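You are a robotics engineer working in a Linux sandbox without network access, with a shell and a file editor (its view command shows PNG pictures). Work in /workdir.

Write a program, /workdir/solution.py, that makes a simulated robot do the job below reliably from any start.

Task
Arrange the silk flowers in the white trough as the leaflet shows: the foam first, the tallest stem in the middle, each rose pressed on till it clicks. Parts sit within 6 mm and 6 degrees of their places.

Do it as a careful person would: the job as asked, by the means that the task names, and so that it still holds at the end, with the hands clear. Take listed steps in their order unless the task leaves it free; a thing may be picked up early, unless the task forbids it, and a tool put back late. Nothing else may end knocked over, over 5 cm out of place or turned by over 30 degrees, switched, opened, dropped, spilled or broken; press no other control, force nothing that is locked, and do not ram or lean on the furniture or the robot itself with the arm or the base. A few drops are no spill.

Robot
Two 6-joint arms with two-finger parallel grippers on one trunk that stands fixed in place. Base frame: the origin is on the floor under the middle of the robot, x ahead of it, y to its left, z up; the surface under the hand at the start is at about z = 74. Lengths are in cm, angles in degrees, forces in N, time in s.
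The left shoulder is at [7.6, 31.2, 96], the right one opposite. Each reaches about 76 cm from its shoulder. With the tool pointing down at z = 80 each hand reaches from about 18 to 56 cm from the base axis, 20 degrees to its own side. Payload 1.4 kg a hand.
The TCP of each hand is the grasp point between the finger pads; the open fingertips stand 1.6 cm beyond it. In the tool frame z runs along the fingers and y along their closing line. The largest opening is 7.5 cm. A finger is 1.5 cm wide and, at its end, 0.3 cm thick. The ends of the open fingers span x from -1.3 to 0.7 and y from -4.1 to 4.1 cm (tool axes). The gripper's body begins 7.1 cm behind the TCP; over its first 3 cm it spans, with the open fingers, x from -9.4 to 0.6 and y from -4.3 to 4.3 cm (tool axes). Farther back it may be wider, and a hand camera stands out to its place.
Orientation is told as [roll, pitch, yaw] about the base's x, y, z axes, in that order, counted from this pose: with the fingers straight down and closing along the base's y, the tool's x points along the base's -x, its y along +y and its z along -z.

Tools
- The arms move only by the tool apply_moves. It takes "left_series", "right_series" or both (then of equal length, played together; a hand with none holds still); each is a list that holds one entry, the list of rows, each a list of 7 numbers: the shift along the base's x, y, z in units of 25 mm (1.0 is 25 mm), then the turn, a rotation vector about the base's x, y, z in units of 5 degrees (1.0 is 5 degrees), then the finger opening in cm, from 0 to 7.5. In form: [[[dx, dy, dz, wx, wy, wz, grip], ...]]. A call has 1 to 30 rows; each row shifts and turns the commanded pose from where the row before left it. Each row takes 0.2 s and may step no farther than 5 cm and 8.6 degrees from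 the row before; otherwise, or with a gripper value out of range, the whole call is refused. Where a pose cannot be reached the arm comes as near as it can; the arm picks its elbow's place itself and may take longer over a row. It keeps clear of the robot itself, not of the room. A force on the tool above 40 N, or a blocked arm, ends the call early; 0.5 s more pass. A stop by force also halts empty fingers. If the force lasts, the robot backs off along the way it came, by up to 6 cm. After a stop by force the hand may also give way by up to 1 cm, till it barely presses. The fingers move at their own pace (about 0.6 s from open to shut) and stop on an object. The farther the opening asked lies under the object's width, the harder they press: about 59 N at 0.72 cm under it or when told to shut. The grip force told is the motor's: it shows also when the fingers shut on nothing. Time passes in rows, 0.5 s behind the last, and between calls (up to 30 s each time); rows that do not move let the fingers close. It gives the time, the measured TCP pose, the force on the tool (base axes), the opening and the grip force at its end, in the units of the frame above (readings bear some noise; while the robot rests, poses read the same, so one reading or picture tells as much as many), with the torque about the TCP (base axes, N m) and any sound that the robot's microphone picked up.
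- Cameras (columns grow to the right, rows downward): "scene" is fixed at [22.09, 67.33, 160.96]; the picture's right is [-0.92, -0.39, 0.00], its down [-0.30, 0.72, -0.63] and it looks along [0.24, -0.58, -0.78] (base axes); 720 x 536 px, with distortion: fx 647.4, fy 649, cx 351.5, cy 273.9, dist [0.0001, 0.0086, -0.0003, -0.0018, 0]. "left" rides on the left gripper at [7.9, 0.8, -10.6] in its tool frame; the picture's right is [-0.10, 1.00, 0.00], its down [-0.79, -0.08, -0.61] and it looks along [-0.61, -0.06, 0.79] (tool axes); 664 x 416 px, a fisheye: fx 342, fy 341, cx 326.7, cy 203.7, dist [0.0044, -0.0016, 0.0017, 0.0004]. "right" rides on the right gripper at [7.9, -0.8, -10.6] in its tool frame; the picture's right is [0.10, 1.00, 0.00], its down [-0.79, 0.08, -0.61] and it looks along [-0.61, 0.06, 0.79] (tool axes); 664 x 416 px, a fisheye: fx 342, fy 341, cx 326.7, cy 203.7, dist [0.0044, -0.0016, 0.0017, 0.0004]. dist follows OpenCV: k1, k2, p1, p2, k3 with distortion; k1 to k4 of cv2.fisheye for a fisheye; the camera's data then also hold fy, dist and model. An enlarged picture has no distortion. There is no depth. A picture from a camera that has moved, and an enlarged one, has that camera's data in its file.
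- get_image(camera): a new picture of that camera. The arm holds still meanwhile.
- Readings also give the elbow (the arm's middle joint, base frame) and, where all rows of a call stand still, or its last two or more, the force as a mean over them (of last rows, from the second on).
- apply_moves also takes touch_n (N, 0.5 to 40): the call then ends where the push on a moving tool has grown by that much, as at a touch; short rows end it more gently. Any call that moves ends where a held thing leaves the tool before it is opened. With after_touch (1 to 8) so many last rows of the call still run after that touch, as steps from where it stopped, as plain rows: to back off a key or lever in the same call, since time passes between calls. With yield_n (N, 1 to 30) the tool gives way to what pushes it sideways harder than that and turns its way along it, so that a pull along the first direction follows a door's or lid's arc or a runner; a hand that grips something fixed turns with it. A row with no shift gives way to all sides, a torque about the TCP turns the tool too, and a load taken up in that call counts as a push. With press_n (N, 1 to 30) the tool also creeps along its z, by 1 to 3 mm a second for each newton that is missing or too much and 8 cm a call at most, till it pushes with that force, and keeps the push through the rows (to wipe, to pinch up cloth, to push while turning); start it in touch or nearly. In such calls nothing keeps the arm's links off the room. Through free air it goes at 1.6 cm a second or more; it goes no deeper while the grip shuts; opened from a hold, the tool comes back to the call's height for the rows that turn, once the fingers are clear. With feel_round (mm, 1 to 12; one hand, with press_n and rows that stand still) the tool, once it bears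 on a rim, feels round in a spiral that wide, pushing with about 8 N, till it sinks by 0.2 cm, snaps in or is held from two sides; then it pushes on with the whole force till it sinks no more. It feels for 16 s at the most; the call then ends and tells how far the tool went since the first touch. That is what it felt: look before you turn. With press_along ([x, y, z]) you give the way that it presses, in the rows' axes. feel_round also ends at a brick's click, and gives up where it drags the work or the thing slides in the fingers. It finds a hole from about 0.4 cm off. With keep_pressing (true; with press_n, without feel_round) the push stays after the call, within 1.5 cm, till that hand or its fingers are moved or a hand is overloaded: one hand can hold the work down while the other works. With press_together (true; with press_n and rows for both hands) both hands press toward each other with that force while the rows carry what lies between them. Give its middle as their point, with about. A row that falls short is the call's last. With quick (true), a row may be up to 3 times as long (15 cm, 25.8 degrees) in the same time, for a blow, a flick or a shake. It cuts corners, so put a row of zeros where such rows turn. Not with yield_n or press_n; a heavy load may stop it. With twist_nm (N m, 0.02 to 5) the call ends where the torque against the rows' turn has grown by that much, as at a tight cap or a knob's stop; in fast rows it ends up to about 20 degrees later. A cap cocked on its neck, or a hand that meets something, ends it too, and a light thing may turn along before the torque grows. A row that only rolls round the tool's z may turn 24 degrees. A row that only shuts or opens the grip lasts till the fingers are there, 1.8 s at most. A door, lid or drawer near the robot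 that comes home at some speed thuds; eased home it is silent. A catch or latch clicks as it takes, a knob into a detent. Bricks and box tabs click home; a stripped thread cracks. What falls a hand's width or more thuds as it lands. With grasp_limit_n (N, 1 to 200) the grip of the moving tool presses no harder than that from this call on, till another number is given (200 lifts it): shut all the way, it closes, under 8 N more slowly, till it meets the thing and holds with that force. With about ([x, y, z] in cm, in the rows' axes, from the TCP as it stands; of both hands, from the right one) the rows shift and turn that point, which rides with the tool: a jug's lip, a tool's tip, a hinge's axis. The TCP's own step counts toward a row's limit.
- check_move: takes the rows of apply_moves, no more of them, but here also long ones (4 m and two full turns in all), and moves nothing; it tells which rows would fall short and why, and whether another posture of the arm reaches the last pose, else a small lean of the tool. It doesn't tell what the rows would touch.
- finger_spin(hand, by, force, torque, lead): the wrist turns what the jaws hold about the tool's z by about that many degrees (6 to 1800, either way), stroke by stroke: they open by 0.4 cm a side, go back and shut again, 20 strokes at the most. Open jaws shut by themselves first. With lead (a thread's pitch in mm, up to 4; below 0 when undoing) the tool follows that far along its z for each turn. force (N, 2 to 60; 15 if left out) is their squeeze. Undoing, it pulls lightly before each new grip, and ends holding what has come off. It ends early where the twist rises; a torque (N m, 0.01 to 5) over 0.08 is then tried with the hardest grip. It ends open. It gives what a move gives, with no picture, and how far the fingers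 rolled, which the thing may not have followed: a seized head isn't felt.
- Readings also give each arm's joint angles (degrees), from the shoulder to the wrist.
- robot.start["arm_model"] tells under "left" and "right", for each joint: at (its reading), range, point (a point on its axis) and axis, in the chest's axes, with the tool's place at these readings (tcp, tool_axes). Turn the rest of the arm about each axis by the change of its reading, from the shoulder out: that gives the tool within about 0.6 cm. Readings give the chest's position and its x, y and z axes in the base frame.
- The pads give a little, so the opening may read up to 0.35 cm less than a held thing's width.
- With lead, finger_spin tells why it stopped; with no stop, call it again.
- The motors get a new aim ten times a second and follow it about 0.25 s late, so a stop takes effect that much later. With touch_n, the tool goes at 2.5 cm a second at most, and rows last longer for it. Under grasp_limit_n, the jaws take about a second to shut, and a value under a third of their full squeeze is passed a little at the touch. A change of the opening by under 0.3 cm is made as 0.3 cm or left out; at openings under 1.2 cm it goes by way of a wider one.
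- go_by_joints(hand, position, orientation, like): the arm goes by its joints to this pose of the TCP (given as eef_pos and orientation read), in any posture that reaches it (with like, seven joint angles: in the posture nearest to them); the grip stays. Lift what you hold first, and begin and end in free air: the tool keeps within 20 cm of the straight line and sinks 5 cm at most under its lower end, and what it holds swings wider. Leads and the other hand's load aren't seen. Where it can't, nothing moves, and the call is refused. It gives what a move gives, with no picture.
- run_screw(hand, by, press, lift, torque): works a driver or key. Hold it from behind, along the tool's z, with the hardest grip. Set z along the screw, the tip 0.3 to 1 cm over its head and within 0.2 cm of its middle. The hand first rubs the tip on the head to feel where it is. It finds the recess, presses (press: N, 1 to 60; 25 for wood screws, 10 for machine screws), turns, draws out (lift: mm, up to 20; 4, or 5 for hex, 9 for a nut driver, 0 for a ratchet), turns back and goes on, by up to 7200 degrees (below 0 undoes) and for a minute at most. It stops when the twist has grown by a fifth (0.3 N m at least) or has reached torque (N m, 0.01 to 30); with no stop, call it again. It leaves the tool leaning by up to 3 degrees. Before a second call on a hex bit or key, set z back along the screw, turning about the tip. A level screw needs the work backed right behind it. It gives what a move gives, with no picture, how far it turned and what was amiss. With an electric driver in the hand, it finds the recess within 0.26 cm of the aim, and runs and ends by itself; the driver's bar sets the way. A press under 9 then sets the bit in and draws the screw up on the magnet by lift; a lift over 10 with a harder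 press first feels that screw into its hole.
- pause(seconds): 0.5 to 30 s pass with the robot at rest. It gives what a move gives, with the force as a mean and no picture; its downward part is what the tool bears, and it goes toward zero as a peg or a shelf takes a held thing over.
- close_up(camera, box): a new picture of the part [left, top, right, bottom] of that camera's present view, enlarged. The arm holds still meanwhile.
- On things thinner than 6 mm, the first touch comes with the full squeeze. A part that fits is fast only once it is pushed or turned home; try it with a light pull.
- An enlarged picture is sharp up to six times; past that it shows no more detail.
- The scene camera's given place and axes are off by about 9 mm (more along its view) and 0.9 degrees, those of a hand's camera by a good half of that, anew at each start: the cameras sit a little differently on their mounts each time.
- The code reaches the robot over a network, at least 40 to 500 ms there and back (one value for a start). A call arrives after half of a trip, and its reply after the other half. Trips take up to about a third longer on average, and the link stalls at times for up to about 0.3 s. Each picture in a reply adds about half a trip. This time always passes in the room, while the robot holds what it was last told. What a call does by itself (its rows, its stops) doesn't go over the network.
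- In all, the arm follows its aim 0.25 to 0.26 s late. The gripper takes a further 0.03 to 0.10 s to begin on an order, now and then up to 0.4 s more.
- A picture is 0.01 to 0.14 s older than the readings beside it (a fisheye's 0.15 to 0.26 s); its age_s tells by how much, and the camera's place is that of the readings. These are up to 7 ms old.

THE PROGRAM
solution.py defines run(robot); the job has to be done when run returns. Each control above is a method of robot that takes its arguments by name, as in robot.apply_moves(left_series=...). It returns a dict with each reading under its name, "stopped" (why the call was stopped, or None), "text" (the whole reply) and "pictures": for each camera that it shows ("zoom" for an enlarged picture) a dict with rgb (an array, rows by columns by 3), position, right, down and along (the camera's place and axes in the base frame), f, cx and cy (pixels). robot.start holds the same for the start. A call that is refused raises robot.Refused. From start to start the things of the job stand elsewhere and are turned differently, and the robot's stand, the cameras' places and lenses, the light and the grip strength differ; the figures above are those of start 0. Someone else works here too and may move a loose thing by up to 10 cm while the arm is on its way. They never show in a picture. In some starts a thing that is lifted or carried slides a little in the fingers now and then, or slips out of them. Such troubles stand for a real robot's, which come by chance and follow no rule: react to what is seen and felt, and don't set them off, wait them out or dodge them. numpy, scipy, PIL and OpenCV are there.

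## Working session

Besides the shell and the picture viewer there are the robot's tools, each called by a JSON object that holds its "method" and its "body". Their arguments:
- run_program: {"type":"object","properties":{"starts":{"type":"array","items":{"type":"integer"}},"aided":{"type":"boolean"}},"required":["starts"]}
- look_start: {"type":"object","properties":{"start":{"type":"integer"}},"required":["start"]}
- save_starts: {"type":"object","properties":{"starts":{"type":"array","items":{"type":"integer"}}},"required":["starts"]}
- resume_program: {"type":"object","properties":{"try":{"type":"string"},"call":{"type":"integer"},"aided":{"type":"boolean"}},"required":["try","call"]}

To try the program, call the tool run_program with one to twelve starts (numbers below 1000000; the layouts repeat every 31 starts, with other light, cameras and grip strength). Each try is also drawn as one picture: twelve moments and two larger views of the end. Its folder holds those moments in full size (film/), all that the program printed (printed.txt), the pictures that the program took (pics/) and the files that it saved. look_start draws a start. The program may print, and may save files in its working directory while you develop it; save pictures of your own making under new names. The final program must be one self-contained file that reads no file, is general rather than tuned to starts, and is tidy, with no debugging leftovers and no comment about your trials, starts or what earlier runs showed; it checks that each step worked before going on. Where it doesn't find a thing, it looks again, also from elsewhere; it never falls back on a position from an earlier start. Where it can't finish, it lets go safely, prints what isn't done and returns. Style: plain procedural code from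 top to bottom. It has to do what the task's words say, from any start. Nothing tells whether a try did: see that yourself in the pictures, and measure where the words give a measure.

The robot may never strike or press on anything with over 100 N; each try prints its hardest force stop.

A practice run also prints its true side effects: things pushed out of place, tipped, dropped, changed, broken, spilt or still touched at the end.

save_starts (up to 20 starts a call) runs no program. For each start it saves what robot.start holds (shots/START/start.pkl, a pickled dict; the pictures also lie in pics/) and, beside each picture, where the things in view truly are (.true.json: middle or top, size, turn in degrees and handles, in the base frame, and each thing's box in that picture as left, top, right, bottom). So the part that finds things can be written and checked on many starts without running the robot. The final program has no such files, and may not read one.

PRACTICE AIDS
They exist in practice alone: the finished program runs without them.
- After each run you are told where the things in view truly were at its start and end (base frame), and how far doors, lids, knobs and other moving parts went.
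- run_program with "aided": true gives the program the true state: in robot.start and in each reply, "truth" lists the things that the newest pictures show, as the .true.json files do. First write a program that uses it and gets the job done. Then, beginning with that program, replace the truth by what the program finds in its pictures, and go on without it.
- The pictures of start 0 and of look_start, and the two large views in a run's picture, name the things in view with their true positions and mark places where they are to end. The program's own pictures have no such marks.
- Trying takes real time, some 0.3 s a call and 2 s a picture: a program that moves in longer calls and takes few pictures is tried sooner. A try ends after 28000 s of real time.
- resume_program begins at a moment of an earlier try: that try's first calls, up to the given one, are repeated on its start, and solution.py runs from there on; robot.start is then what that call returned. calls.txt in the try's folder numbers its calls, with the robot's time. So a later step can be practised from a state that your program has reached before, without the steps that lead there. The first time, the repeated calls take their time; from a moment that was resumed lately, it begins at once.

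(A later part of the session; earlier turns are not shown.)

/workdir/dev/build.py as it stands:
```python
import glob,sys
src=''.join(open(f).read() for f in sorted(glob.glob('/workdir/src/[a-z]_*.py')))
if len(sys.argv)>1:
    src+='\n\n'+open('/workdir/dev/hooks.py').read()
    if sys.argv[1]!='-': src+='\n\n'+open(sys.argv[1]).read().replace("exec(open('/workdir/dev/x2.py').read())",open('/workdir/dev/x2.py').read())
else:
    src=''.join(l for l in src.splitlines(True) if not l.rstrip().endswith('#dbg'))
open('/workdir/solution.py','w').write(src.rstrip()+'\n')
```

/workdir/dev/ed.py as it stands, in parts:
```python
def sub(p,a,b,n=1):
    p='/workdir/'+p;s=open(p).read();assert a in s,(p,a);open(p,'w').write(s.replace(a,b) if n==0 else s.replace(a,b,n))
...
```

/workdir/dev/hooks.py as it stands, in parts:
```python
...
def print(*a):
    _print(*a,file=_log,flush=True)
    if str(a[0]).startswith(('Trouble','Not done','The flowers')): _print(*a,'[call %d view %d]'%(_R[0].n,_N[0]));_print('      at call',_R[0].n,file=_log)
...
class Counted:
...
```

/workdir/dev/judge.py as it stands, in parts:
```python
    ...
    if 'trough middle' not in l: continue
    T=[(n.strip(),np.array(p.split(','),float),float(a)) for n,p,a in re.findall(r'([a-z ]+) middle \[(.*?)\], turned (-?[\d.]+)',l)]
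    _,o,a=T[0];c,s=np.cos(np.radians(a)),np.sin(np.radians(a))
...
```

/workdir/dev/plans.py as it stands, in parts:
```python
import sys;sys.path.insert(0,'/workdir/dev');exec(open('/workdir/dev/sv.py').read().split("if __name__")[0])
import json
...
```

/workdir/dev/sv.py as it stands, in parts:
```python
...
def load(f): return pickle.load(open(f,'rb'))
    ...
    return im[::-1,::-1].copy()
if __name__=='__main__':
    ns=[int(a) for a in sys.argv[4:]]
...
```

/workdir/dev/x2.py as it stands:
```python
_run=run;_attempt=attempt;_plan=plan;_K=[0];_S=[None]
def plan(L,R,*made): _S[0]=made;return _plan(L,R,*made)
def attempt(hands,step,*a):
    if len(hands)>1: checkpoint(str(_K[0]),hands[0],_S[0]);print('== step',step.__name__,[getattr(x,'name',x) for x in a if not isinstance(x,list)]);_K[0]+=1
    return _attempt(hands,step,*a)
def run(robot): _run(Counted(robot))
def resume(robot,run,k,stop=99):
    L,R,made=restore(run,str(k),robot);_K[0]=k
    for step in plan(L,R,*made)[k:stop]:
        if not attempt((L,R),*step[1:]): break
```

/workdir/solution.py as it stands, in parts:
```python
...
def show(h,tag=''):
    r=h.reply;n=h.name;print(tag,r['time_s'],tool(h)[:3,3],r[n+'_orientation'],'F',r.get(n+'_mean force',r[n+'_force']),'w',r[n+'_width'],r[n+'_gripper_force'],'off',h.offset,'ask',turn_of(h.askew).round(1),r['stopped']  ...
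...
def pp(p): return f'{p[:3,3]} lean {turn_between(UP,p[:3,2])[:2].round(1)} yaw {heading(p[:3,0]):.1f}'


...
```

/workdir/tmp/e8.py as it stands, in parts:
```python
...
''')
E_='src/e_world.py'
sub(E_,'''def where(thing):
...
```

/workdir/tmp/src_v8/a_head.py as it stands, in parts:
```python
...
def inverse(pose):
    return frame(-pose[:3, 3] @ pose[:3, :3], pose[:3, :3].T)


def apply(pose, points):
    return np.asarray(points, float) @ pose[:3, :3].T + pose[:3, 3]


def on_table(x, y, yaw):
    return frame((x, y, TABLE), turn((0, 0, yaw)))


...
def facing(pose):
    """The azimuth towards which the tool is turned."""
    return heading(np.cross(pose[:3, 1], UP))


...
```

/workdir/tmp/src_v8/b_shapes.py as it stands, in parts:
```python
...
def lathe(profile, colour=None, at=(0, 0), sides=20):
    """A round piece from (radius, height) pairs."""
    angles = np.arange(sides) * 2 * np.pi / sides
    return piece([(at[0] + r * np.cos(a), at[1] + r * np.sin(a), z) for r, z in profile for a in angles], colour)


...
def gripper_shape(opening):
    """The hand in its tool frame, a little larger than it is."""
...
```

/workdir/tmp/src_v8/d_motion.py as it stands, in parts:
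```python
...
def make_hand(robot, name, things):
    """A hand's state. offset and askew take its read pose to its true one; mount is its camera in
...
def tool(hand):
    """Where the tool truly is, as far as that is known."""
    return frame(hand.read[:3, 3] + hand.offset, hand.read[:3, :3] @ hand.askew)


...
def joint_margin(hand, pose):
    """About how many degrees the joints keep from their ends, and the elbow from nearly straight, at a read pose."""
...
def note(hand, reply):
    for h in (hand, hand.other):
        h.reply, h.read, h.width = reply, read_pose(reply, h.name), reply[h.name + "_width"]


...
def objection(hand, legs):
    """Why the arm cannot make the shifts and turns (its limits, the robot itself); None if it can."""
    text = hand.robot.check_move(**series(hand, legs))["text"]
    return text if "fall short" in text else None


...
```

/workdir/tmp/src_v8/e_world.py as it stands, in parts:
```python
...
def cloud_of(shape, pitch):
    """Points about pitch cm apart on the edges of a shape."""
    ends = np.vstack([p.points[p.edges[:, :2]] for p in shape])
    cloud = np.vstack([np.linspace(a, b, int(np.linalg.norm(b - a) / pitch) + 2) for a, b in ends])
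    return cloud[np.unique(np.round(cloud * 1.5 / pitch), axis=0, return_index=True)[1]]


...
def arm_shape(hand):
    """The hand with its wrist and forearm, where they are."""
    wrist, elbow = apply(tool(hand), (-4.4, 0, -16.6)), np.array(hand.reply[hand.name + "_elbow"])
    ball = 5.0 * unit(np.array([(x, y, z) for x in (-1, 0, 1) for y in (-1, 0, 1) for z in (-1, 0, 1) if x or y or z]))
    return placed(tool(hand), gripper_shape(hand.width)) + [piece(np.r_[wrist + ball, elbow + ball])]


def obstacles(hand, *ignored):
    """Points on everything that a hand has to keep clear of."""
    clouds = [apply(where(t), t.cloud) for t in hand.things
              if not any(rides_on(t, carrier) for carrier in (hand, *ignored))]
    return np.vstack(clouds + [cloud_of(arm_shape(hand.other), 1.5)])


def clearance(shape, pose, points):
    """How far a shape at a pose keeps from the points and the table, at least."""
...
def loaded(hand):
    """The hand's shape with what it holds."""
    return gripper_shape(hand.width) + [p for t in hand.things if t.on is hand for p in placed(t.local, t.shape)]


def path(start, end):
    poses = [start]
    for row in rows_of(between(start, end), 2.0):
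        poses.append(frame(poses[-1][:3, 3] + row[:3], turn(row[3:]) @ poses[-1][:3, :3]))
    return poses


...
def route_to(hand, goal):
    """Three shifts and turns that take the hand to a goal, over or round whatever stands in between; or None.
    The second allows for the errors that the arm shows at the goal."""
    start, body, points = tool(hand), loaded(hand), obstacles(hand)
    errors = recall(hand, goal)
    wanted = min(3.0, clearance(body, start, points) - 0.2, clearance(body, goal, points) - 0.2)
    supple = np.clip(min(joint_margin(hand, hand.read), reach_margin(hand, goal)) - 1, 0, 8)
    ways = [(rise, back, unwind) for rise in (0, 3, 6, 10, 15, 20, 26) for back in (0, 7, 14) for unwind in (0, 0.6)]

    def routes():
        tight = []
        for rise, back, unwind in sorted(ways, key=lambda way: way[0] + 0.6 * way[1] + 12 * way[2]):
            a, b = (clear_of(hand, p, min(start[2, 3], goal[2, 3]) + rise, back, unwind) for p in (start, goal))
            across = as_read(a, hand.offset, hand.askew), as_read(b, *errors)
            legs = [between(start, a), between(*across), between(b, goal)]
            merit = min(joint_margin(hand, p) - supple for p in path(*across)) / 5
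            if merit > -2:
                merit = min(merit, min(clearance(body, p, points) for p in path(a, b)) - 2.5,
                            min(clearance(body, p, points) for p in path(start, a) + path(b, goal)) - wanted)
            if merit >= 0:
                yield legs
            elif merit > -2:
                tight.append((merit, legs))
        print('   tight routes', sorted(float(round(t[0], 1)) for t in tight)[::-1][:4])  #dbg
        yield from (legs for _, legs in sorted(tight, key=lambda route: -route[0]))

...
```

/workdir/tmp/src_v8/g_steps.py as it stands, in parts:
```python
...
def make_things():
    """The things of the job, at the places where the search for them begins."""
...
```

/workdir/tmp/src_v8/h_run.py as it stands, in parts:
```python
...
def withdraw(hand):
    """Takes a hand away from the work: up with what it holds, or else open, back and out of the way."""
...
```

```bash
cd /workdir && cat > tmp/an.py <<'E'
exec(open('/workdir/dev/sv.py').read().split("if __name__")[0])
base,start,out=load('/workdir/runs/061_start22/samples.pkl')
H=SimpleNamespace(base=base)
import collections,re
print(collections.Counter(re.sub(r'-?[\d.]+','#',t)[:110] for _,t in out).most_common(8))
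bad=np.array(['fall short' in t for _,t in out]);print(bad.mean())
body=gripper_shape(7.5)
def dist(pose,pts):
    p=apply(inverse(pose),pts);return min((p@q.planes[:,:3].T+q.planes[:,3]).max(1).min() for q in body)
for top in (92,96,100,104):
    axis=np.array([base+(0,0,z) for z in np.arange(80,top+.1,1)])
    d=np.array([min(dist(p,axis) for p in path(start,pose)[-6:]) for pose,_ in out])
    print(top,'bad d pct',np.percentile(d[bad],[50,80,90,95,100]).round(1),'good d pct',np.percentile(d[~bad],[0,2,5,10,25]).round(1))
axis=np.array([base+(0,0,z) for z in np.arange(80,100.1,1)])
d=np.array([min(dist(p,axis) for p in path(start,pose)[-6:]) for pose,_ in out])
for i in np.argsort(-d*bad)[:25]:
    p=out[i][0];print(round(d[i],1),p[:3,3],'cam',apply(p,(7.9,0,-10.6)),'az %.0f'%facing(p),'m %.0f'%joint_margin(H,p),out[i][1][40:120])
E
python3 tmp/an.py
```

```text
[('every row is in reach', 622), ("right hand would fall short: row # (row #: the arm would meet the robot's body; short by # cm and # degrees; n", 65), ("right hand would fall short: row # (row #: the arm would meet the robot's body; short by # cm and # degrees; a", 13)]
0.11142857142857143
92 bad d pct [4.8 6.5 7.5 8.1 9.5] good d pct [4.1 5.6 6.6 7.7 9.7]
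96 bad d pct [3.6 4.6 5.  6.  6.8] good d pct [2.8 4.7 5.3 6.2 8. ]
100 bad d pct [2.7 3.9 4.4 4.6 6.8] good d pct [2.2 3.3 4.3 5.1 6.7]
104 bad d pct [2.5 3.5 4.1 4.3 6. ] good d pct [1.1 2.7 3.2 4.1 5.7]
6.8 [ 25.8  -23.95  88.86] cam [ 17.9  -34.26  86.42] az 53 m 6 1: the arm would meet the robot's body; short by 0.9 cm and 3.0 degrees; no clea
4.9 [ 26.9  -14.96  88.93] cam [ 14.18 -18.    87.  ] az 13 m 3 1: the arm would meet the robot's body; short by 0.7 cm and 0.0 degrees; no clea
4.9 [ 27.06 -25.58 102.54] cam [ 14.66 -25.94  97.97] az 2 m 14 1: the arm would meet the robot's body; short by 0.5 cm and 1.0 degrees; no clea
4.7 [13.5  -6.18 88.9 ] cam [  9.45 -18.71  90.12] az 72 m 11 1: the arm would meet the robot's body; short by 16.9 cm and 33.0 degrees; anoth
4.6 [16.44 -8.02 89.16] cam [  5.71 -15.34  86.7 ] az 34 m 4 1: the arm would meet the robot's body; short by 7.6 cm and 8.0 degrees; no clea
4.5 [ 23.72 -26.25 104.05] cam [ 12.13 -23.25  98.44] az -15 m 3 1: the arm would meet the robot's body; short by 2.3 cm and 4.0 degrees; no clea
4.4 [ 22.41 -32.95  90.49] cam [ 12.08 -24.7   90.48] az -39 m 11 1: the arm would meet the robot's body; short by 5.4 cm and 11.0 degrees; no cle
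4.4 [ 21.5  -32.06  97.49] cam [ 10.67 -24.5   98.08] az -35 m 24 1: the arm would meet the robot's body; short by 4.9 cm and 10.0 degrees; no cle
4.4 [ 17.88 -14.5   94.29] cam [  5.81 -17.4   89.73] az 14 m 7 1: the arm would meet the robot's body; short by 11.9 cm and 11.0 degrees; anoth
4.3 [ 21.99 -25.62 100.59] cam [ 12.34 -33.5   96.15] az 39 m 8 1: the arm would meet the robot's body; short by 2.9 cm and 7.0 degrees; no clea
4.3 [ 25.18 -23.05  91.76] cam [ 13.85 -27.37  97.02] az 21 m 27 1: the arm would meet the robot's body; short by 2.4 cm and 4.0 degrees; no clea
4.2 [ 19.29 -13.19  95.63] cam [ 11.32 -23.31  98.62] az 52 m 29 1: the arm would meet the robot's body; short by 3.8 cm and 8.0 degrees; no clea
4.2 [ 22.96 -30.41  96.08] cam [ 11.13 -24.51  95.89] az -26 m 22 1: the arm would meet the robot's body; short by 5.6 cm and 10.0 degrees; no cle
4.1 [12.49 -8.88 94.04] cam [  2.78 -17.56  96.32] az 42 m 28 1: the arm would meet the robot's body; short by 17.2 cm and 21.0 degrees; anoth
4.1 [14.82 -8.62 88.82] cam [  5.57 -16.97  93.25] az 42 m 24 1: the arm would meet the robot's body; short by 15.6 cm and 21.0 degrees; anoth
3.9 [ 18.19 -11.65  96.58] cam [  8.13 -18.91  92.03] az 36 m 7 1: the arm would meet the robot's body; short by 11.2 cm and 16.0 degrees; anoth
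3.9 [ 23.07 -32.14  90.35] cam [ 12.32 -30.5   97.87] az -9 m 28 1: the arm would meet the robot's body; short by 3.6 cm and 7.0 degrees; no clea
3.9 [ 14.63  -9.64 101.61] cam [  4.94 -17.42  97.09] az 39 m 20 1: the arm would meet the robot's body; short by 13.4 cm and 18.0 degrees; anoth
3.8 [ 24.13 -26.86  99.33] cam [ 13.42 -32.83  94.37] az 29 m 12 1: the arm would meet the robot's body; short by 3.0 cm and 7.0 degrees; no clea
3.8 [ 20.48 -31.13  89.57] cam [  9.38 -38.26  88.73] az 33 m 13 1: the arm would meet the robot's body; short by 1.5 cm and 2.0 degrees; no clea
3.7 [ 19.61 -34.05  96.8 ] cam [  9.7  -25.41  98.08] az -41 m 21 1: the arm would meet the robot's body; short by 7.0 cm and 15.0 degrees; no cle
3.6 [ 11.73 -14.39  89.19] cam [ 11.8  -27.39  91.61] az 90 m 11 1: the arm would meet the robot's body; short by 8.0 cm and 21.0 degrees; anothe
3.5 [ 20.11 -28.27  90.65] cam [  8.09 -23.29  92.99] az -23 m 16 1: the arm would meet the robot's body; short by 10.1 cm and 12.0 degrees; no cl
3.4 [ 20.74 -30.08  91.09] cam [  9.36 -23.47  92.37] az -30 m 15 1: the arm would meet the robot's body; short by 9.2 cm and 15.0 degrees; no cle
3.4 [ 21.13 -33.47  90.16] cam [  8.33 -36.61  91.23] az 14 m 12 1: the arm would meet the robot's body; short by 7.1 cm and 5.0 degrees; another
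```

```bash
cd /workdir && cat > tmp/e10.py <<'E'
import sys
sys.path.insert(0,'/workdir/dev')
from ed import sub,cut
W='src/e_world.py'
sub(W,'''    """Points on everything that a hand has to keep clear of."""
''','''    """Points on everything that a hand has to keep clear of: the things, the other arm and its own shoulder."""
''')
sub(W,'''    return np.vstack(clouds + [cloud_of(arm_shape(hand.other), 1.5)])
''','''    shoulder = lathe([(3.5, 80), (3.5, 101)], at=hand.base[:2], sides=10)
    return np.vstack(clouds + [cloud_of(arm_shape(hand.other) + [shoulder], 1.5)])
''')
sub(W,'''    ways = [(rise, back, unwind) for rise in (0, 3, 6, 10, 15, 20, 26) for back in (0, 7, 14) for unwind in (0, 0.6)]
''','''    ways = [(rise, back, unwind) for rise in (0, 3, 6, 10, 15, 20, 26) for back in (0, 7, 14) for unwind in (0, 0.6)]
    ways = sorted(ways, key=lambda way: way[0] + 0.6 * way[1] + 12 * way[2]) + [(0, -7, 0), (6, -7, 0)]
''')
sub(W,'''in sorted(ways, key=lambda way: way[0] + 0.6 * way[1] + 12 * way[2]):''','''in ways:''')
E
python3 tmp/e10.py && cat > dev/x14.py <<'E'
def run(robot):
    robot=Counted(robot);robot.start=dict(robot.start)
    s0=_pk.load(open(__import__('glob').glob('/workdir/shots/*/start.pkl')[0],'rb'));now=robot.start;robot.start=s0
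    made=make_things();things=[*made[:4],*made[4],*made[5]]
    L,R=make_hand(robot,'left',things),make_hand(robot,'right',things);L.other,R.other=R,L;note(L,now)
    made[1].local=on_table(49.7,4,-90)
    _print('clear',clearance(loaded(R),tool(R),obstacles(R)))
    withdraw(R);_print(tool(R)[:3,3],R.reply['right_joint angles'])
E
python3 dev/build.py dev/x14.py
```

```text
(no output)
```

{"method": "resume_program", "body": {"try": "057_start22", "call": 422}}

```text
start 22: the program ran to its end; ended at 460 s after 6 calls; force stops 0; side effects: none; picture: runs/062_start22/film.png
truly, at the start (base frame, cm): white trough middle [49.7, 4.1, 76.9], turned -90.0 degrees; foam block middle [36.3, 3.4, 77.3], turned -93.0 degrees; short stem middle [48.3, 41.2, 80.7], turned -69.0 degrees; medium stem middle [51.4, 46.4, 82.5], turned -69.0 degrees; tall stem middle [57.4, 32.5, 84.3], turned -69.0 degrees; medium stem middle [54.6, 39.5, 82.5], turned -69.0 degrees; short stem middle [51.1, 34.2, 80.7], turned -69.0 degrees; leaf sprig middle [42.4, 43.0, 81.8], turned -69.0 degrees; leaf sprig middle [47.8, 29.0, 81.8], turned -69.0 degrees; blue silk rose middle [49.5, -31.2, 77.4], turned -94.0 degrees; white silk rose middle [56.7, -35.2, 77.4], turned -94.0 degrees; pink silk rose middle [50.0, -24.2, 77.4], turned -94.0 degrees; white silk rose middle [57.7, -21.2, 77.4], turned -94.0 degrees; blue silk rose middle [57.2, -28.2, 77.4], turned -94.0 degrees; flower head stand middle [53.2, -27.9, 75.1], turned -94.0 degrees; stem stand middle [50.2, 37.8, 76.1], turned -69.0 degrees
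truly, at the end (base frame, cm): white trough middle [49.7, 4.1, 76.9], turned -90.0 degrees; foam block middle [49.7, 4.0, 78.0], turned -90.0 degrees; short stem middle [48.3, 41.2, 80.7], turned -69.0 degrees; medium stem middle [49.9, 8.8, 84.9], turned -113.0 degrees; tall stem middle [50.0, 4.3, 86.7], turned -101.0 degrees; medium stem middle [49.7, -0.6, 84.9], turned -72.0 degrees; short stem middle [49.8, -5.2, 83.1], turned -42.0 degrees; leaf sprig middle [42.4, 43.0, 81.8], turned -69.0 degrees; leaf sprig middle [47.8, 29.0, 81.8], turned -69.0 degrees; blue silk rose middle [49.5, -31.2, 77.4], turned -94.0 degrees; white silk rose middle [56.7, -35.2, 77.4], turned -94.0 degrees; pink silk rose middle [50.0, -24.2, 77.4], turned -94.0 degrees; white silk rose middle [57.7, -21.2, 77.4], turned -94.0 degrees; blue silk rose middle [57.2, -28.2, 77.4], turned -94.0 degrees; flower head stand middle [53.2, -27.9, 75.1], turned -94.0 degrees; stem stand middle [50.2, 37.8, 76.1], turned -69.0 degrees
clear 2.036602426793067
[ 32.13 -29.85 105.99] [0.2, -22.7, 0.0, 108.6, 58.7, 89.8, 0.4]
```

```bash
cd /workdir && cat > tmp/an2.py <<'E'
exec(open('/workdir/dev/sv.py').read().split("if __name__")[0])
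body=gripper_shape(7.5);D=[]
for r in sorted(glob.glob('/workdir/runs/05[459]*')):
    if not os.path.exists(r+'/cp_0.pkl'): continue
    L=load(r+'/cp_0.pkl')[2];B={'left':L.base,'right':L.other.base}
    d=[]
    for f in sorted(glob.glob(r+'/v*.pkl')):
        v=load(f);c=clearance(body,v['tool'],cloud_of([lathe([(3.5,80),(3.5,101)],at=B[v['hand']][:2],sides=10)],1.5));d.append((round(c,1),v['hand'][0],v['n']))
    print(r[-12:],len(d),[x for x in d if x[0]<4])
E
python3 tmp/an2.py | sed 's/np.float64//g'
```

```text
/054_start38 254 [((3.8), 'r', 57), ((2.8), 'l', 91)]
/054_start63 228 [((2.5), 'r', 45), ((3.9), 'r', 48), ((3.8), 'r', 49), ((1.0), 'r', 52), ((2.8), 'l', 89)]
/055_start66 170 [((3.8), 'l', 86)]
/055_start67 173 [((3.8), 'l', 92)]
/055_start68 235 []
/055_start70 194 [((2.9), 'r', 46), ((3.4), 'r', 49), ((2.8), 'r', 50)]
/055_start71 176 [((3.3), 'r', 43), ((3.5), 'l', 83), ((3.4), 'l', 87)]
/055_start72 214 []
/055_start73 211 []
/055_start75 184 [((3.9), 'r', 29)]
/059_start22 69 [((3.6), 'r', 31), ((2.7), 'r', 49), ((3.6), 'r', 54), ((1.0), 'r', 58)]
```

```bash
cd /workdir && python3 dev/build.py && cp solution.py tmp/clean_v9.py && rm -rf tmp/src_v9 && cp -r src tmp/src_v9 && python3 dev/build.py dev/x2.py
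```

```text
(no output)
```

{"method": "run_program", "body": {"starts": [53,84,52,54,76,77,78,79]}}

```text
start 53: the program ran to its end; ended at 1772 s after 1233 calls; force stops 0; side effects: none; picture: runs/063_start53/film.png
truly, at the start (base frame, cm): white trough middle [49.7, 4.1, 76.9], turned -90.0 degrees; foam block middle [36.3, 3.4, 77.3], turned -93.0 degrees; short stem middle [48.4, 41.1, 80.7], turned -69.0 degrees; medium stem middle [51.5, 46.4, 82.5], turned -69.0 degrees; tall stem middle [57.4, 32.5, 84.3], turned -69.0 degrees; medium stem middle [54.6, 39.5, 82.5], turned -69.0 degrees; short stem middle [51.1, 34.2, 80.7], turned -69.0 degrees; leaf sprig middle [42.4, 43.0, 81.8], turned -69.0 degrees; leaf sprig middle [47.8, 29.0, 81.8], turned -69.0 degrees; blue silk rose middle [49.5, -31.2, 77.4], turned -94.0 degrees; white silk rose middle [56.7, -35.2, 77.4], turned -94.0 degrees; pink silk rose middle [50.0, -24.2, 77.4], turned -94.0 degrees; white silk rose middle [57.7, -21.2, 77.4], turned -94.0 degrees; blue silk rose middle [57.2, -28.2, 77.4], turned -94.0 degrees; flower head stand middle [53.2, -27.9, 75.1], turned -94.0 degrees; stem stand middle [50.2, 37.8, 76.1], turned -69.0 degrees
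truly, at the end (base frame, cm): white trough middle [49.7, 4.1, 76.9], turned -90.0 degrees; foam block middle [49.8, 4.0, 78.0], turned -90.0 degrees; short stem middle [49.6, 13.3, 83.1], turned -153.0 degrees; medium stem middle [49.8, 8.6, 84.9], turned -153.0 degrees; tall stem middle [49.8, 4.0, 86.7], turned -99.0 degrees; medium stem middle [50.0, -0.6, 84.9], turned -71.0 degrees; short stem middle [49.9, -5.1, 83.1], turned -44.0 degrees; leaf sprig middle [49.7, 17.2, 84.1], turned -41.0 degrees; leaf sprig middle [50.0, -9.2, 84.2], turned -105.0 degrees; blue silk rose middle [50.2, -4.8, 89.6], turned -45.0 degrees; white silk rose middle [49.8, 8.6, 93.2], turned -88.0 degrees; pink silk rose middle [49.8, 4.0, 96.8], turned -52.0 degrees; white silk rose middle [50.2, -0.6, 93.2], turned -60.0 degrees; blue silk rose middle [49.4, 13.3, 89.6], turned -87.0 degrees; flower head stand middle [52.9, -28.0, 75.1], turned -94.0 degrees; stem stand middle [50.1, 37.8, 76.1], turned -69.0 degrees
The flowers are arranged. [call 1233 view 211]

start 84: the program ran to its end; ended at 1600 s after 1269 calls; force stops 0; side effects: none; picture: runs/063_start84/film.png
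truly, at the start (base frame, cm): white trough middle [49.7, 4.1, 76.9], turned -90.0 degrees; foam block middle [36.3, 3.4, 77.3], turned -93.0 degrees; short stem middle [48.3, 41.2, 80.7], turned -69.0 degrees; medium stem middle [51.4, 46.4, 82.5], turned -69.0 degrees; tall stem middle [57.4, 32.5, 84.3], turned -69.0 degrees; medium stem middle [54.6, 39.5, 82.5], turned -69.0 degrees; short stem middle [51.1, 34.2, 80.7], turned -69.0 degrees; leaf sprig middle [42.4, 43.0, 81.8], turned -69.0 degrees; leaf sprig middle [47.8, 29.0, 81.8], turned -69.0 degrees; blue silk rose middle [49.5, -31.2, 77.4], turned -94.0 degrees; white silk rose middle [56.7, -35.2, 77.4], turned -94.0 degrees; pink silk rose middle [50.0, -24.2, 77.4], turned -94.0 degrees; white silk rose middle [57.7, -21.2, 77.4], turned -94.0 degrees; blue silk rose middle [57.2, -28.2, 77.4], turned -94.0 degrees; stem stand middle [50.2, 37.8, 76.1], turned -69.0 degrees; flower head stand middle [53.2, -27.9, 75.1], turned -94.0 degrees
truly, at the end (base frame, cm): white trough middle [49.7, 4.1, 76.9], turned -90.0 degrees; foam block middle [49.7, 4.0, 78.0], turned -90.0 degrees; short stem middle [49.7, 13.3, 83.1], turned -154.0 degrees; medium stem middle [49.7, 8.7, 84.9], turned -162.0 degrees; tall stem middle [49.6, 4.0, 86.7], turned -100.0 degrees; medium stem middle [49.7, -0.6, 84.9], turned -81.0 degrees; short stem middle [49.7, -5.2, 83.1], turned -56.0 degrees; leaf sprig middle [49.6, 17.4, 84.2], turned -41.0 degrees; leaf sprig middle [49.7, -9.1, 84.1], turned -116.0 degrees; blue silk rose middle [49.6, 13.3, 89.6], turned -91.0 degrees; white silk rose middle [49.7, 8.7, 93.2], turned -30.0 degrees; pink silk rose middle [49.6, 4.0, 96.8], turned -58.0 degrees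; white silk rose middle [49.7, -0.6, 93.2], turned -50.0 degrees; blue silk rose middle [49.7, -5.2, 89.6], turned -47.0 degrees; flower head stand middle [53.0, -27.9, 75.1], turned -94.0 degrees; stem stand middle [50.1, 37.8, 76.1], turned -69.0 degrees
The flowers are arranged. [call 1269 view 213]

start 52: the program ran to its end; ended at 1531 s after 1118 calls; force stops 0; side effects: none; picture: runs/063_start52/film.png
truly, at the start (base frame, cm): white trough middle [49.6, 2.8, 76.9], turned -70.0 degrees; foam block middle [36.7, 4.1, 77.3], turned -90.0 degrees; short stem middle [50.8, 42.0, 80.7], turned -119.0 degrees; medium stem middle [56.8, 43.0, 82.5], turned -119.0 degrees; tall stem middle [49.9, 29.5, 84.3], turned -119.0 degrees; medium stem middle [53.6, 36.2, 82.5], turned -119.0 degrees; short stem middle [47.2, 35.4, 80.7], turned -119.0 degrees; leaf sprig middle [48.4, 47.7, 81.8], turned -119.0 degrees; leaf sprig middle [41.2, 34.6, 81.8], turned -119.0 degrees; blue silk rose middle [48.2, -35.9, 77.4], turned -65.0 degrees; white silk rose middle [56.5, -35.8, 77.4], turned -65.0 degrees; pink silk rose middle [45.2, -29.5, 77.4], turned -65.0 degrees; white silk rose middle [50.5, -23.2, 77.4], turned -65.0 degrees; blue silk rose middle [53.5, -29.5, 77.4], turned -65.0 degrees; stem stand middle [49.4, 38.5, 76.1], turned -119.0 degrees; flower head stand middle [49.9, -31.2, 75.1], turned -65.0 degrees
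truly, at the end (base frame, cm): white trough middle [49.6, 2.8, 76.9], turned -70.0 degrees; foam block middle [49.6, 2.7, 78.0], turned -70.0 degrees; short stem middle [46.4, 11.4, 83.1], turned 107.0 degrees; medium stem middle [47.9, 7.0, 84.9], turned 174.0 degrees; tall stem middle [49.5, 2.7, 86.7], turned -150.0 degrees; medium stem middle [51.2, -1.6, 84.9], turned -133.0 degrees; short stem middle [52.8, -5.7, 83.1], turned 166.0 degrees; leaf sprig middle [45.0, 15.1, 84.1], turned 147.0 degrees; leaf sprig middle [54.2, -9.5, 84.2], turned -160.0 degrees; blue silk rose middle [52.9, -5.5, 89.6], turned -71.0 degrees; white silk rose middle [47.9, 7.0, 93.2], turned -65.0 degrees; pink silk rose middle [49.5, 2.7, 96.8], turned -33.0 degrees; white silk rose middle [51.2, -1.6, 93.2], turned -53.0 degrees; blue silk rose middle [46.4, 11.4, 89.6], turned -82.0 degrees; flower head stand middle [49.7, -31.3, 75.1], turned -65.0 degrees; stem stand middle [49.4, 38.5, 76.1], turned -119.0 degrees
The flowers are arranged. [call 1118 view 191]

start 54: the program ran to its end; ended at 1289 s after 1014 calls; force stops 0; side effects: none; picture: runs/063_start54/film.png
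truly, at the start (base frame, cm): white trough middle [48.0, 5.2, 76.9], turned -72.0 degrees; foam block middle [37.9, -6.3, 77.3], turned -73.0 degrees; short stem middle [49.1, 39.4, 80.7], turned -111.0 degrees; medium stem middle [54.9, 41.1, 82.5], turned -111.0 degrees; tall stem middle [49.9, 26.9, 84.3], turned -111.0 degrees; medium stem middle [52.6, 34.0, 82.5], turned -111.0 degrees; short stem middle [46.4, 32.4, 80.7], turned -111.0 degrees; leaf sprig middle [46.0, 44.7, 81.8], turned -111.0 degrees; leaf sprig middle [40.6, 30.7, 81.8], turned -111.0 degrees; blue silk rose middle [58.0, -35.0, 77.4], turned -70.0 degrees; white silk rose middle [66.3, -35.6, 77.4], turned -70.0 degrees; pink silk rose middle [55.6, -28.4, 77.4], turned -70.0 degrees; white silk rose middle [61.4, -22.5, 77.4], turned -70.0 degrees; blue silk rose middle [63.9, -29.1, 77.4], turned -70.0 degrees; stem stand middle [48.2, 35.7, 76.1], turned -111.0 degrees; flower head stand middle [60.1, -30.5, 75.1], turned -70.0 degrees
truly, at the end (base frame, cm): white trough middle [48.0, 5.2, 76.9], turned -72.0 degrees; foam block middle [48.1, 5.1, 78.0], turned -72.0 degrees; short stem middle [45.2, 13.9, 83.1], turned -146.0 degrees; medium stem middle [46.7, 9.6, 84.9], turned -152.0 degrees; tall stem middle [48.2, 5.1, 86.7], turned -137.0 degrees; medium stem middle [49.6, 0.8, 84.9], turned -81.0 degrees; short stem middle [51.0, -3.6, 83.1], turned -39.0 degrees; leaf sprig middle [44.0, 17.6, 84.2], turned 157.0 degrees; leaf sprig middle [52.4, -7.5, 84.2], turned -150.0 degrees; blue silk rose middle [45.2, 13.9, 89.6], turned -86.0 degrees; white silk rose middle [46.7, 9.6, 93.2], turned -42.0 degrees; pink silk rose middle [48.2, 5.1, 96.8], turned -46.0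 degrees; white silk rose middle [49.6, 0.8, 93.2], turned -48.0 degrees; blue silk rose middle [51.0, -3.6, 89.6], turned -68.0 degrees; stem stand middle [48.2, 35.7, 76.1], turned -111.0 degrees; flower head stand middle [60.0, -30.5, 75.1], turned -70.0 degrees
The flowers are arranged. [call 1014 view 171]

start 76: the program ran to its end; ended at 1613 s after 1157 calls; force stops 0; side effects: none; picture: runs/063_start76/film.png
truly, at the start (base frame, cm): white trough middle [49.7, 4.1, 76.9], turned -90.0 degrees; foam block middle [38.3, -1.9, 77.3], turned -86.0 degrees; short stem middle [55.2, 38.6, 80.7], turned -106.0 degrees; medium stem middle [60.9, 40.9, 82.5], turned -106.0 degrees; tall stem middle [57.3, 26.2, 84.3], turned -106.0 degrees; medium stem middle [59.3, 33.5, 82.5], turned -106.0 degrees; short stem middle [53.2, 31.3, 80.7], turned -106.0 degrees; leaf sprig middle [51.6, 43.6, 81.8], turned -106.0 degrees; leaf sprig middle [47.6, 29.2, 81.8], turned -106.0 degrees; blue silk rose middle [49.2, -34.2, 77.4], turned -84.0 degrees; white silk rose middle [57.0, -36.9, 77.4], turned -84.0 degrees; pink silk rose middle [48.5, -27.3, 77.4], turned -84.0 degrees; white silk rose middle [55.6, -23.0, 77.4], turned -84.0 degrees; blue silk rose middle [56.3, -30.0, 77.4], turned -84.0 degrees; flower head stand middle [52.3, -30.4, 75.1], turned -84.0 degrees; stem stand middle [54.7, 34.8, 76.1], turned -106.0 degrees
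truly, at the end (base frame, cm): white trough middle [49.7, 4.1, 76.9], turned -90.0 degrees; foam block middle [49.7, 4.0, 78.0], turned -90.0 degrees; short stem middle [49.7, 13.2, 83.1], turned -153.0 degrees; medium stem middle [49.7, 8.6, 84.9], turned -135.0 degrees; tall stem middle [49.8, 4.0, 86.7], turned -135.0 degrees; medium stem middle [49.8, -0.6, 84.9], turned -81.0 degrees; short stem middle [49.8, -5.2, 83.1], turned -45.0 degrees; leaf sprig middle [49.7, 17.1, 84.2], turned -73.0 degrees; leaf sprig middle [49.6, -9.3, 84.2], turned -161.0 degrees; blue silk rose middle [49.8, -5.2, 89.6], turned -47.0 degrees; white silk rose middle [49.7, 8.6, 93.2], turned -66.0 degrees; pink silk rose middle [49.8, 4.0, 96.8], turned -35.0 degrees; white silk rose middle [49.8, -0.6, 93.2], turned -30.0 degrees; blue silk rose middle [49.7, 13.2, 89.6], turned -48.0 degrees; flower head stand middle [52.1, -30.4, 75.1], turned -84.0 degrees; stem stand middle [54.7, 34.8, 76.1], turned -106.0 degrees
The flowers are arranged. [call 1157 view 203]

start 77: the program ran to its end; ended at 1647 s after 1099 calls; force stops 0; side effects: none; picture: runs/063_start77/film.png
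truly, at the start (base frame, cm): white trough middle [49.7, 4.1, 76.9], turned -90.0 degrees; foam block middle [36.6, 6.0, 77.3], turned -89.0 degrees; short stem middle [53.4, 41.7, 80.7], turned -103.0 degrees; medium stem middle [58.9, 44.3, 82.5], turned -103.0 degrees; tall stem middle [56.1, 29.5, 84.3], turned -103.0 degrees; medium stem middle [57.7, 36.9, 82.5], turned -103.0 degrees; short stem middle [51.8, 34.4, 80.7], turned -103.0 degrees; leaf sprig middle [49.5, 46.5, 81.8], turned -103.0 degrees; leaf sprig middle [46.3, 31.9, 81.8], turned -103.0 degrees; blue silk rose middle [44.9, -33.1, 77.4], turned -118.0 degrees; white silk rose middle [49.9, -39.7, 77.4], turned -118.0 degrees; pink silk rose middle [48.2, -26.9, 77.4], turned -118.0 degrees; white silk rose middle [56.5, -27.3, 77.4], turned -118.0 degrees; blue silk rose middle [53.2, -33.5, 77.4], turned -118.0 degrees; flower head stand middle [49.7, -31.6, 75.1], turned -118.0 degrees; stem stand middle [53.1, 37.9, 76.1], turned -103.0 degrees
truly, at the end (base frame, cm): white trough middle [49.7, 4.1, 76.9], turned -90.0 degrees; foam block middle [49.8, 4.0, 78.0], turned -90.0 degrees; short stem middle [49.9, 13.2, 83.1], turned -152.0 degrees; medium stem middle [49.8, 8.6, 84.9], turned -145.0 degrees; tall stem middle [49.8, 4.0, 86.7], turned -135.0 degrees; medium stem middle [49.9, -0.6, 84.9], turned -81.0 degrees; short stem middle [49.8, -5.2, 83.1], turned -27.0 degrees; leaf sprig middle [50.0, 17.4, 84.2], turned -70.0 degrees; leaf sprig middle [49.9, -9.3, 84.2], turned -154.0 degrees; blue silk rose middle [49.8, -5.2, 89.6], turned -46.0 degrees; white silk rose middle [49.8, 8.6, 93.2], turned -58.0 degrees; pink silk rose middle [49.8, 4.0, 96.8], turned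 -84.0 degrees; white silk rose middle [49.9, -0.6, 93.2], turned -106.0 degrees; blue silk rose middle [49.9, 13.2, 89.6], turned -85.0 degrees; flower head stand middle [49.4, -31.6, 75.1], turned -118.0 degrees; stem stand middle [53.1, 37.9, 76.1], turned -102.0 degrees
Trouble: the short stem is not seen in the foam. [call 554 view 94]
The flowers are arranged. [call 1099 view 189]

start 78: the program ran to its end; ended at 1679 s after 1115 calls; force stops 0; side effects: none; picture: runs/063_start78/film.png
truly, at the start (base frame, cm): white trough middle [49.7, 4.1, 76.9], turned -90.0 degrees; foam block middle [36.3, 2.2, 77.3], turned -88.0 degrees; short stem middle [51.9, 43.3, 80.7], turned -91.0 degrees; medium stem middle [56.7, 47.0, 82.5], turned -91.0 degrees; tall stem middle [56.9, 31.9, 84.3], turned -91.0 degrees; medium stem middle [57.0, 39.5, 82.5], turned -91.0 degrees; short stem middle [51.7, 35.8, 80.7], turned -91.0 degrees; leaf sprig middle [47.1, 47.3, 81.8], turned -91.0 degrees; leaf sprig middle [46.8, 32.3, 81.8], turned -91.0 degrees; blue silk rose middle [40.8, -31.9, 77.4], turned -120.0 degrees; white silk rose middle [45.5, -38.7, 77.4], turned -120.0 degrees; pink silk rose middle [44.3, -25.9, 77.4], turned -120.0 degrees; white silk rose middle [52.5, -26.6, 77.4], turned -120.0 degrees; blue silk rose middle [49.0, -32.6, 77.4], turned -120.0 degrees; flower head stand middle [45.5, -30.7, 75.1], turned -120.0 degrees; stem stand middle [52.3, 39.6, 76.1], turned -91.0 degrees
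truly, at the end (base frame, cm): white trough middle [49.7, 4.1, 76.9], turned -90.0 degrees; foam block middle [49.7, 4.0, 78.0], turned -90.0 degrees; short stem middle [49.7, 13.2, 83.1], turned -152.0 degrees; medium stem middle [49.7, 8.6, 84.9], turned -144.0 degrees; tall stem middle [49.7, 4.0, 86.7], turned -117.0 degrees; medium stem middle [49.7, -0.5, 84.9], turned -99.0 degrees; short stem middle [49.9, -5.1, 83.1], turned -45.0 degrees; leaf sprig middle [49.6, 17.4, 84.2], turned -63.0 degrees; leaf sprig middle [49.9, -9.0, 84.2], turned -155.0 degrees; blue silk rose middle [49.7, 13.2, 89.6], turned -45.0 degrees; white silk rose middle [49.7, 8.6, 93.2], turned -95.0 degrees; pink silk rose middle [49.7, 4.0, 96.8], turned -75.0 degrees; white silk rose middle [49.7, -0.5, 93.2], turned -69.0 degrees; blue silk rose middle [50.0, -4.8, 89.6], turned -39.0 degrees; flower head stand middle [45.4, -30.6, 75.1], turned -119.0 degrees; stem stand middle [52.2, 39.6, 76.1], turned -91.0 degrees
The flowers are arranged. [call 1115 view 187]

start 79: the program ran to its end; ended at 1764 s after 1142 calls; force stops 0; side effects: none; picture: runs/063_start79/film.png
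truly, at the start (base frame, cm): white trough middle [49.7, 4.1, 76.9], turned -90.0 degrees; foam block middle [36.9, 7.4, 77.3], turned -87.0 degrees; short stem middle [49.7, 41.6, 80.7], turned -104.0 degrees; medium stem middle [55.2, 44.1, 82.5], turned -104.0 degrees; tall stem middle [52.2, 29.4, 84.3], turned -104.0 degrees; medium stem middle [53.9, 36.7, 82.5], turned -104.0 degrees; short stem middle [47.9, 34.3, 80.7], turned -104.0 degrees; leaf sprig middle [45.9, 46.5, 81.8], turned -104.0 degrees; leaf sprig middle [42.3, 32.0, 81.8], turned -104.0 degrees; blue silk rose middle [51.3, -31.0, 77.4], turned -111.0 degrees; white silk rose middle [57.1, -36.9, 77.4], turned -111.0 degrees; pink silk rose middle [53.8, -24.4, 77.4], turned -111.0 degrees; white silk rose middle [62.0, -23.8, 77.4], turned -111.0 degrees; blue silk rose middle [59.6, -30.3, 77.4], turned -111.0 degrees; stem stand middle [49.3, 37.8, 76.1], turned -104.0 degrees; flower head stand middle [55.8, -28.9, 75.1], turned -111.0 degrees
truly, at the end (base frame, cm): white trough middle [49.7, 4.1, 76.9], turned -90.0 degrees; foam block middle [49.8, 4.0, 78.0], turned -90.0 degrees; short stem middle [49.8, 13.2, 83.1], turned -151.0 degrees; medium stem middle [49.8, 8.6, 84.9], turned -142.0 degrees; tall stem middle [49.8, 4.1, 86.7], turned -135.0 degrees; medium stem middle [49.8, -0.6, 84.9], turned -83.0 degrees; short stem middle [49.8, -5.2, 83.1], turned -48.0 degrees; leaf sprig middle [49.9, 17.1, 84.2], turned -80.0 degrees; leaf sprig middle [49.9, -9.1, 84.2], turned -170.0 degrees; blue silk rose middle [49.8, -5.2, 89.6], turned -55.0 degrees; white silk rose middle [49.8, 8.6, 93.2], turned -97.0 degrees; pink silk rose middle [49.7, 4.1, 96.8], turned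 -66.0 degrees; white silk rose middle [49.8, -0.6, 93.2], turned -68.0 degrees; blue silk rose middle [49.8, 13.2, 89.6], turned -44.0 degrees; stem stand middle [49.2, 37.9, 76.1], turned -104.0 degrees; flower head stand middle [55.6, -28.9, 75.1], turned -111.0 degrees
The flowers are arranged. [call 1142 view 201]
```

```bash
cd /workdir; n=$(grep -n "== step look_over" runs/063_start53/log.txt | head -1 | cut -d: -f1) && sed -n "$n,\$p" runs/063_start53/log.txt | grep "in foam\|straighten\|== step\|back off" | cut -c1-150; echo; grep -B9 -A3 "^Trouble" runs/063_start77/log.txt | cut -c1-160
```

```text
== step look_over ['left', 'right', 'foam']
in foam tall stem [0.04 0.06 2.94] lean [ 0.  -0.1] yaw 61.3 q 0.72
in foam medium stem [4.62 0.08 2.95] lean [ 2.  -1.6] yaw 99.1 q 0.99
in foam medium stem [-4.59 -0.02  2.94] lean [0.2 0. ] yaw 31.3 q 0.98
in foam short stem [9.22 0.06 2.94] lean [ 1.9 -1.6] yaw 101.9 q 1.00
in foam short stem [-9.22  0.1   2.95] lean [ 2.3 -1.4] yaw 70.5 q 1.00
straighten right blue rose 0.9238516989818496
in foam short stem [9.28 0.08 2.96] lean [ 1.9 -1.9] yaw 101.9 q 0.95
in foam short stem [9.25 0.01 3.01] lean [ 0.1 -0.3] yaw 101.9 q 1.00
back off [-0.45 -0.54  0.71] [1.4, 1.5, 1.5, 1.5, 1.5, 1.5, 1.5]
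in foam short stem [ 9.23 -0.01  2.93] lean [0.3 0.1] yaw 101.9 q 1.00
straighten left blue rose 1.2666666666666666
in foam short stem [-9.15  0.07  2.96] lean [ 2.2 -1.8] yaw 70.5 q 0.92
in foam short stem [-9.24  0.09  2.94] lean [0.3 0.9] yaw 70.5 q 0.89
in foam short stem [-9.26  0.1   2.95] lean [0.6 0.9] yaw 70.5 q 0.88
back off [-0.4   0.58  0.71] [1.1, 1.4, 1.5, 1.5, 1.5, 1.5, 1.5]
in foam short stem [-9.28  0.1   2.95] lean [0.6 0.8] yaw 70.5 q 0.89
straighten right white rose 1.0688170937339136
in foam medium stem [4.66 0.07 2.97] lean [ 1.6 -1.6] yaw 99.1 q 0.97
in foam medium stem [ 4.62 -0.03  3.  ] lean [ 0.  -0.5] yaw 99.1 q 0.97
back off [-0.4  -0.58  0.71] [1.3, 1.5, 1.5, 1.5, 1.5, 1.5, 1.5]
in foam medium stem [ 4.61 -0.04  2.92] lean [0.1 0.2] yaw 99.1 q 0.97
in foam tall stem [0.05 0.07 2.94] lean [0.2 0.1] yaw 61.3 q 1.00
in foam medium stem [ 4.58 -0.03  2.93] lean [0.2 0.4] yaw 99.1 q 0.98
in foam medium stem [-4.57 -0.02  2.94] lean [0.3 0.1] yaw 31.3 q 0.93
in foam short stem [9.19 0.03 2.93] lean [0.5 0.2] yaw 101.9 q 0.98
in foam short stem [-9.29  0.12  2.94] lean [0.7 0.6] yaw 70.5 q 1.00
== step set_stem ['left', 'leaf sprig', 'foam', 13.2]
back off [-0.33  0.22  0.92] [0.6, 1.1, 1.5, 1.5, 1.5, 1.5, 1.5]
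in foam leaf sprig [13.11  0.07  3.08] lean [-0.5 -0.2] yaw 56.9 q 0.71
== step set_stem ['left', 'leaf sprig', 'foam', -13.2]
back off [-0.48 -0.52  0.71] [0.8, 0.7, 0.6, 0.7, 0.8, 0.6, 0.3]
in foam leaf sprig [-13.17  -0.04   3.07] lean [ 0.4 -0.5] yaw 138.2 q 0.90
== step look_over ['left', 'right', 'foam']
in foam tall stem [0.07 0.07 2.93] lean [ 2.2 -0. ] yaw 61.3 q 0.98
in foam medium stem [4.56 0.02 2.94] lean [-0.9  0.3] yaw 99.1 q 0.98
in foam medium stem [-4.62  0.04  2.95] lean [-0.9  0.3] yaw 31.3 q 1.00
in foam short stem [9.17 0.12 2.97] lean [ 0.1 -1.1] yaw 101.8 q 1.00
in foam short stem [-9.15  0.    2.91] lean [1.5 0.9] yaw 70.5 q 0.93
straighten left blue rose 0.30055760810041227
in foam short stem [-9.26  0.08  2.93] lean [2.6 2.1] yaw 70.4 q 0.87
in foam short stem [-9.31  0.14  2.95] lean [1.1 1.1] yaw 70.5 q 0.88
in foam short stem [-9.29  0.09  2.93] lean [ 0.1 -0. ] yaw 70.5 q 0.90
back off [-0.22  0.33  0.92] [0.6, 0.8, 1.1, 1.5, 1.5, 1.5, 1.5]
in foam short stem [-9.26  0.04  2.94] lean [1.8 0. ] yaw 70.5 q 0.88
straighten right pink rose 1.5
in foam tall stem [0.09 0.09 2.93] lean [ 0.5 -0.3] yaw 61.3 q 0.99
back off [-0.56 -0.44  0.71] [1.5, 1.5, 1.5, 1.5, 1.5, 1.5, 1.5]
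in foam tall stem [0.09 0.05 2.92] lean [ 0.3 -0.2] yaw 61.3 q 0.99
in foam tall stem [0.04 0.05 2.93] lean [0.3 0. ] yaw 61.3 q 0.99
in foam medium stem [ 4.57 -0.01  2.93] lean [-1.4  0.2] yaw 99.1 q 0.97
in foam medium stem [-4.61 -0.    2.95] lean [-1.5  0.2] yaw 31.3 q 1.00
in foam short stem [9.2  0.04 2.95] lean [-0.9 -1.4] yaw 101.8 q 0.98
in foam short stem [-9.27  0.09  2.91] lean [2.2 0.1] yaw 70.5 q 0.91
straighten left white rose 0.7085105219226776
in foam medium stem [-4.57 -0.05  2.93] lean [-1.4  0.2] yaw 31.3 q 0.99
in foam medium stem [-4.55  0.07  3.03] lean [ 0.1 -0.4] yaw 31.3 q 0.99
back off [-0.42  0.57  0.71] [1.1, 1.4, 1.5, 1.5, 1.5, 1.5, 1.5]
in foam medium stem [-4.55  0.06  2.92] lean [ 0.  -0.1] yaw 31.3 q 0.93
in foam tall stem [0.05 0.04 2.92] lean [ 0.2 -0. ] yaw 61.3 q 0.98
in foam medium stem [ 4.57 -0.02  2.93] lean [-1.5  0.2] yaw 99.1 q 0.99
in foam medium stem [-4.57  0.09  2.93] lean [0.3 0.1] yaw 31.3 q 1.00
in foam short stem [9.23 0.01 2.94] lean [-1.2 -1.6] yaw 101.8 q 1.00
in foam short stem [-9.29  0.11  2.93] lean [2.4 0.3] yaw 70.5 q 0.95

    backed [ 0.12  0.08  0.23  0.19 -0.28 -0.35]
   look left [-57.  28.  34.] cost 6.0 0
   fit [93] 34 foam q 0.97 [49.48  5.02 74.61] moved [-0.22 -0.05 -0.06] [-0.2  0.1  0.1] 0.1s
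   anchor left foam [ 0.91 -0.58  1.1 ] 1.4
   look left [-84.  20.  30.] cost 7.0 0
   fit [94] 34 foam q 0.97 [50.06  5.31 75.08] moved [-0.52  0.52  0.41] [-0.  -0.2  1.4] 0.1s
   anchor left foam [ 1.27 -0.32  1.98] 1.1
   fit [93, 94] 6 stem q 0.00 [49.43 14.15 77.79] moved [-0.12  0.2  -0.2 ] [ 1.5 -1.3 -0. ] 0.7s
in foam short stem [-9.38 -0.05  3.12] lean [1.8 0.7] yaw 69.5 q 0.00
Trouble: the short stem is not seen in the foam.
      at call 554
   look left [-34.  45.  37.] cost 0.5 0
   fit [95] 34 foam q 0.93 [49.74  4.66 74.45] moved [ 0.11  0.18 -0.22] [ 2.1 -0.6 -0.1] 0.1s
```

```bash
cd /workdir && python3 dev/build.py && cmp solution.py tmp/clean_v9.py && python3 -c "import solution" && grep -c "dbg\|show(\|pp(" solution.py; awk 'length>120' solution.py | wc -l; grep -n "#" solution.py | grep -v "^[0-9]*:# ---"
```

```text
0
0
483:OVERREACH = -7  # the joint margin under which an arm is stretched too far to be steered
995:ACROSS = 52  # the widest azimuth from which a rose is set on, so that the other hand has room to watch
```

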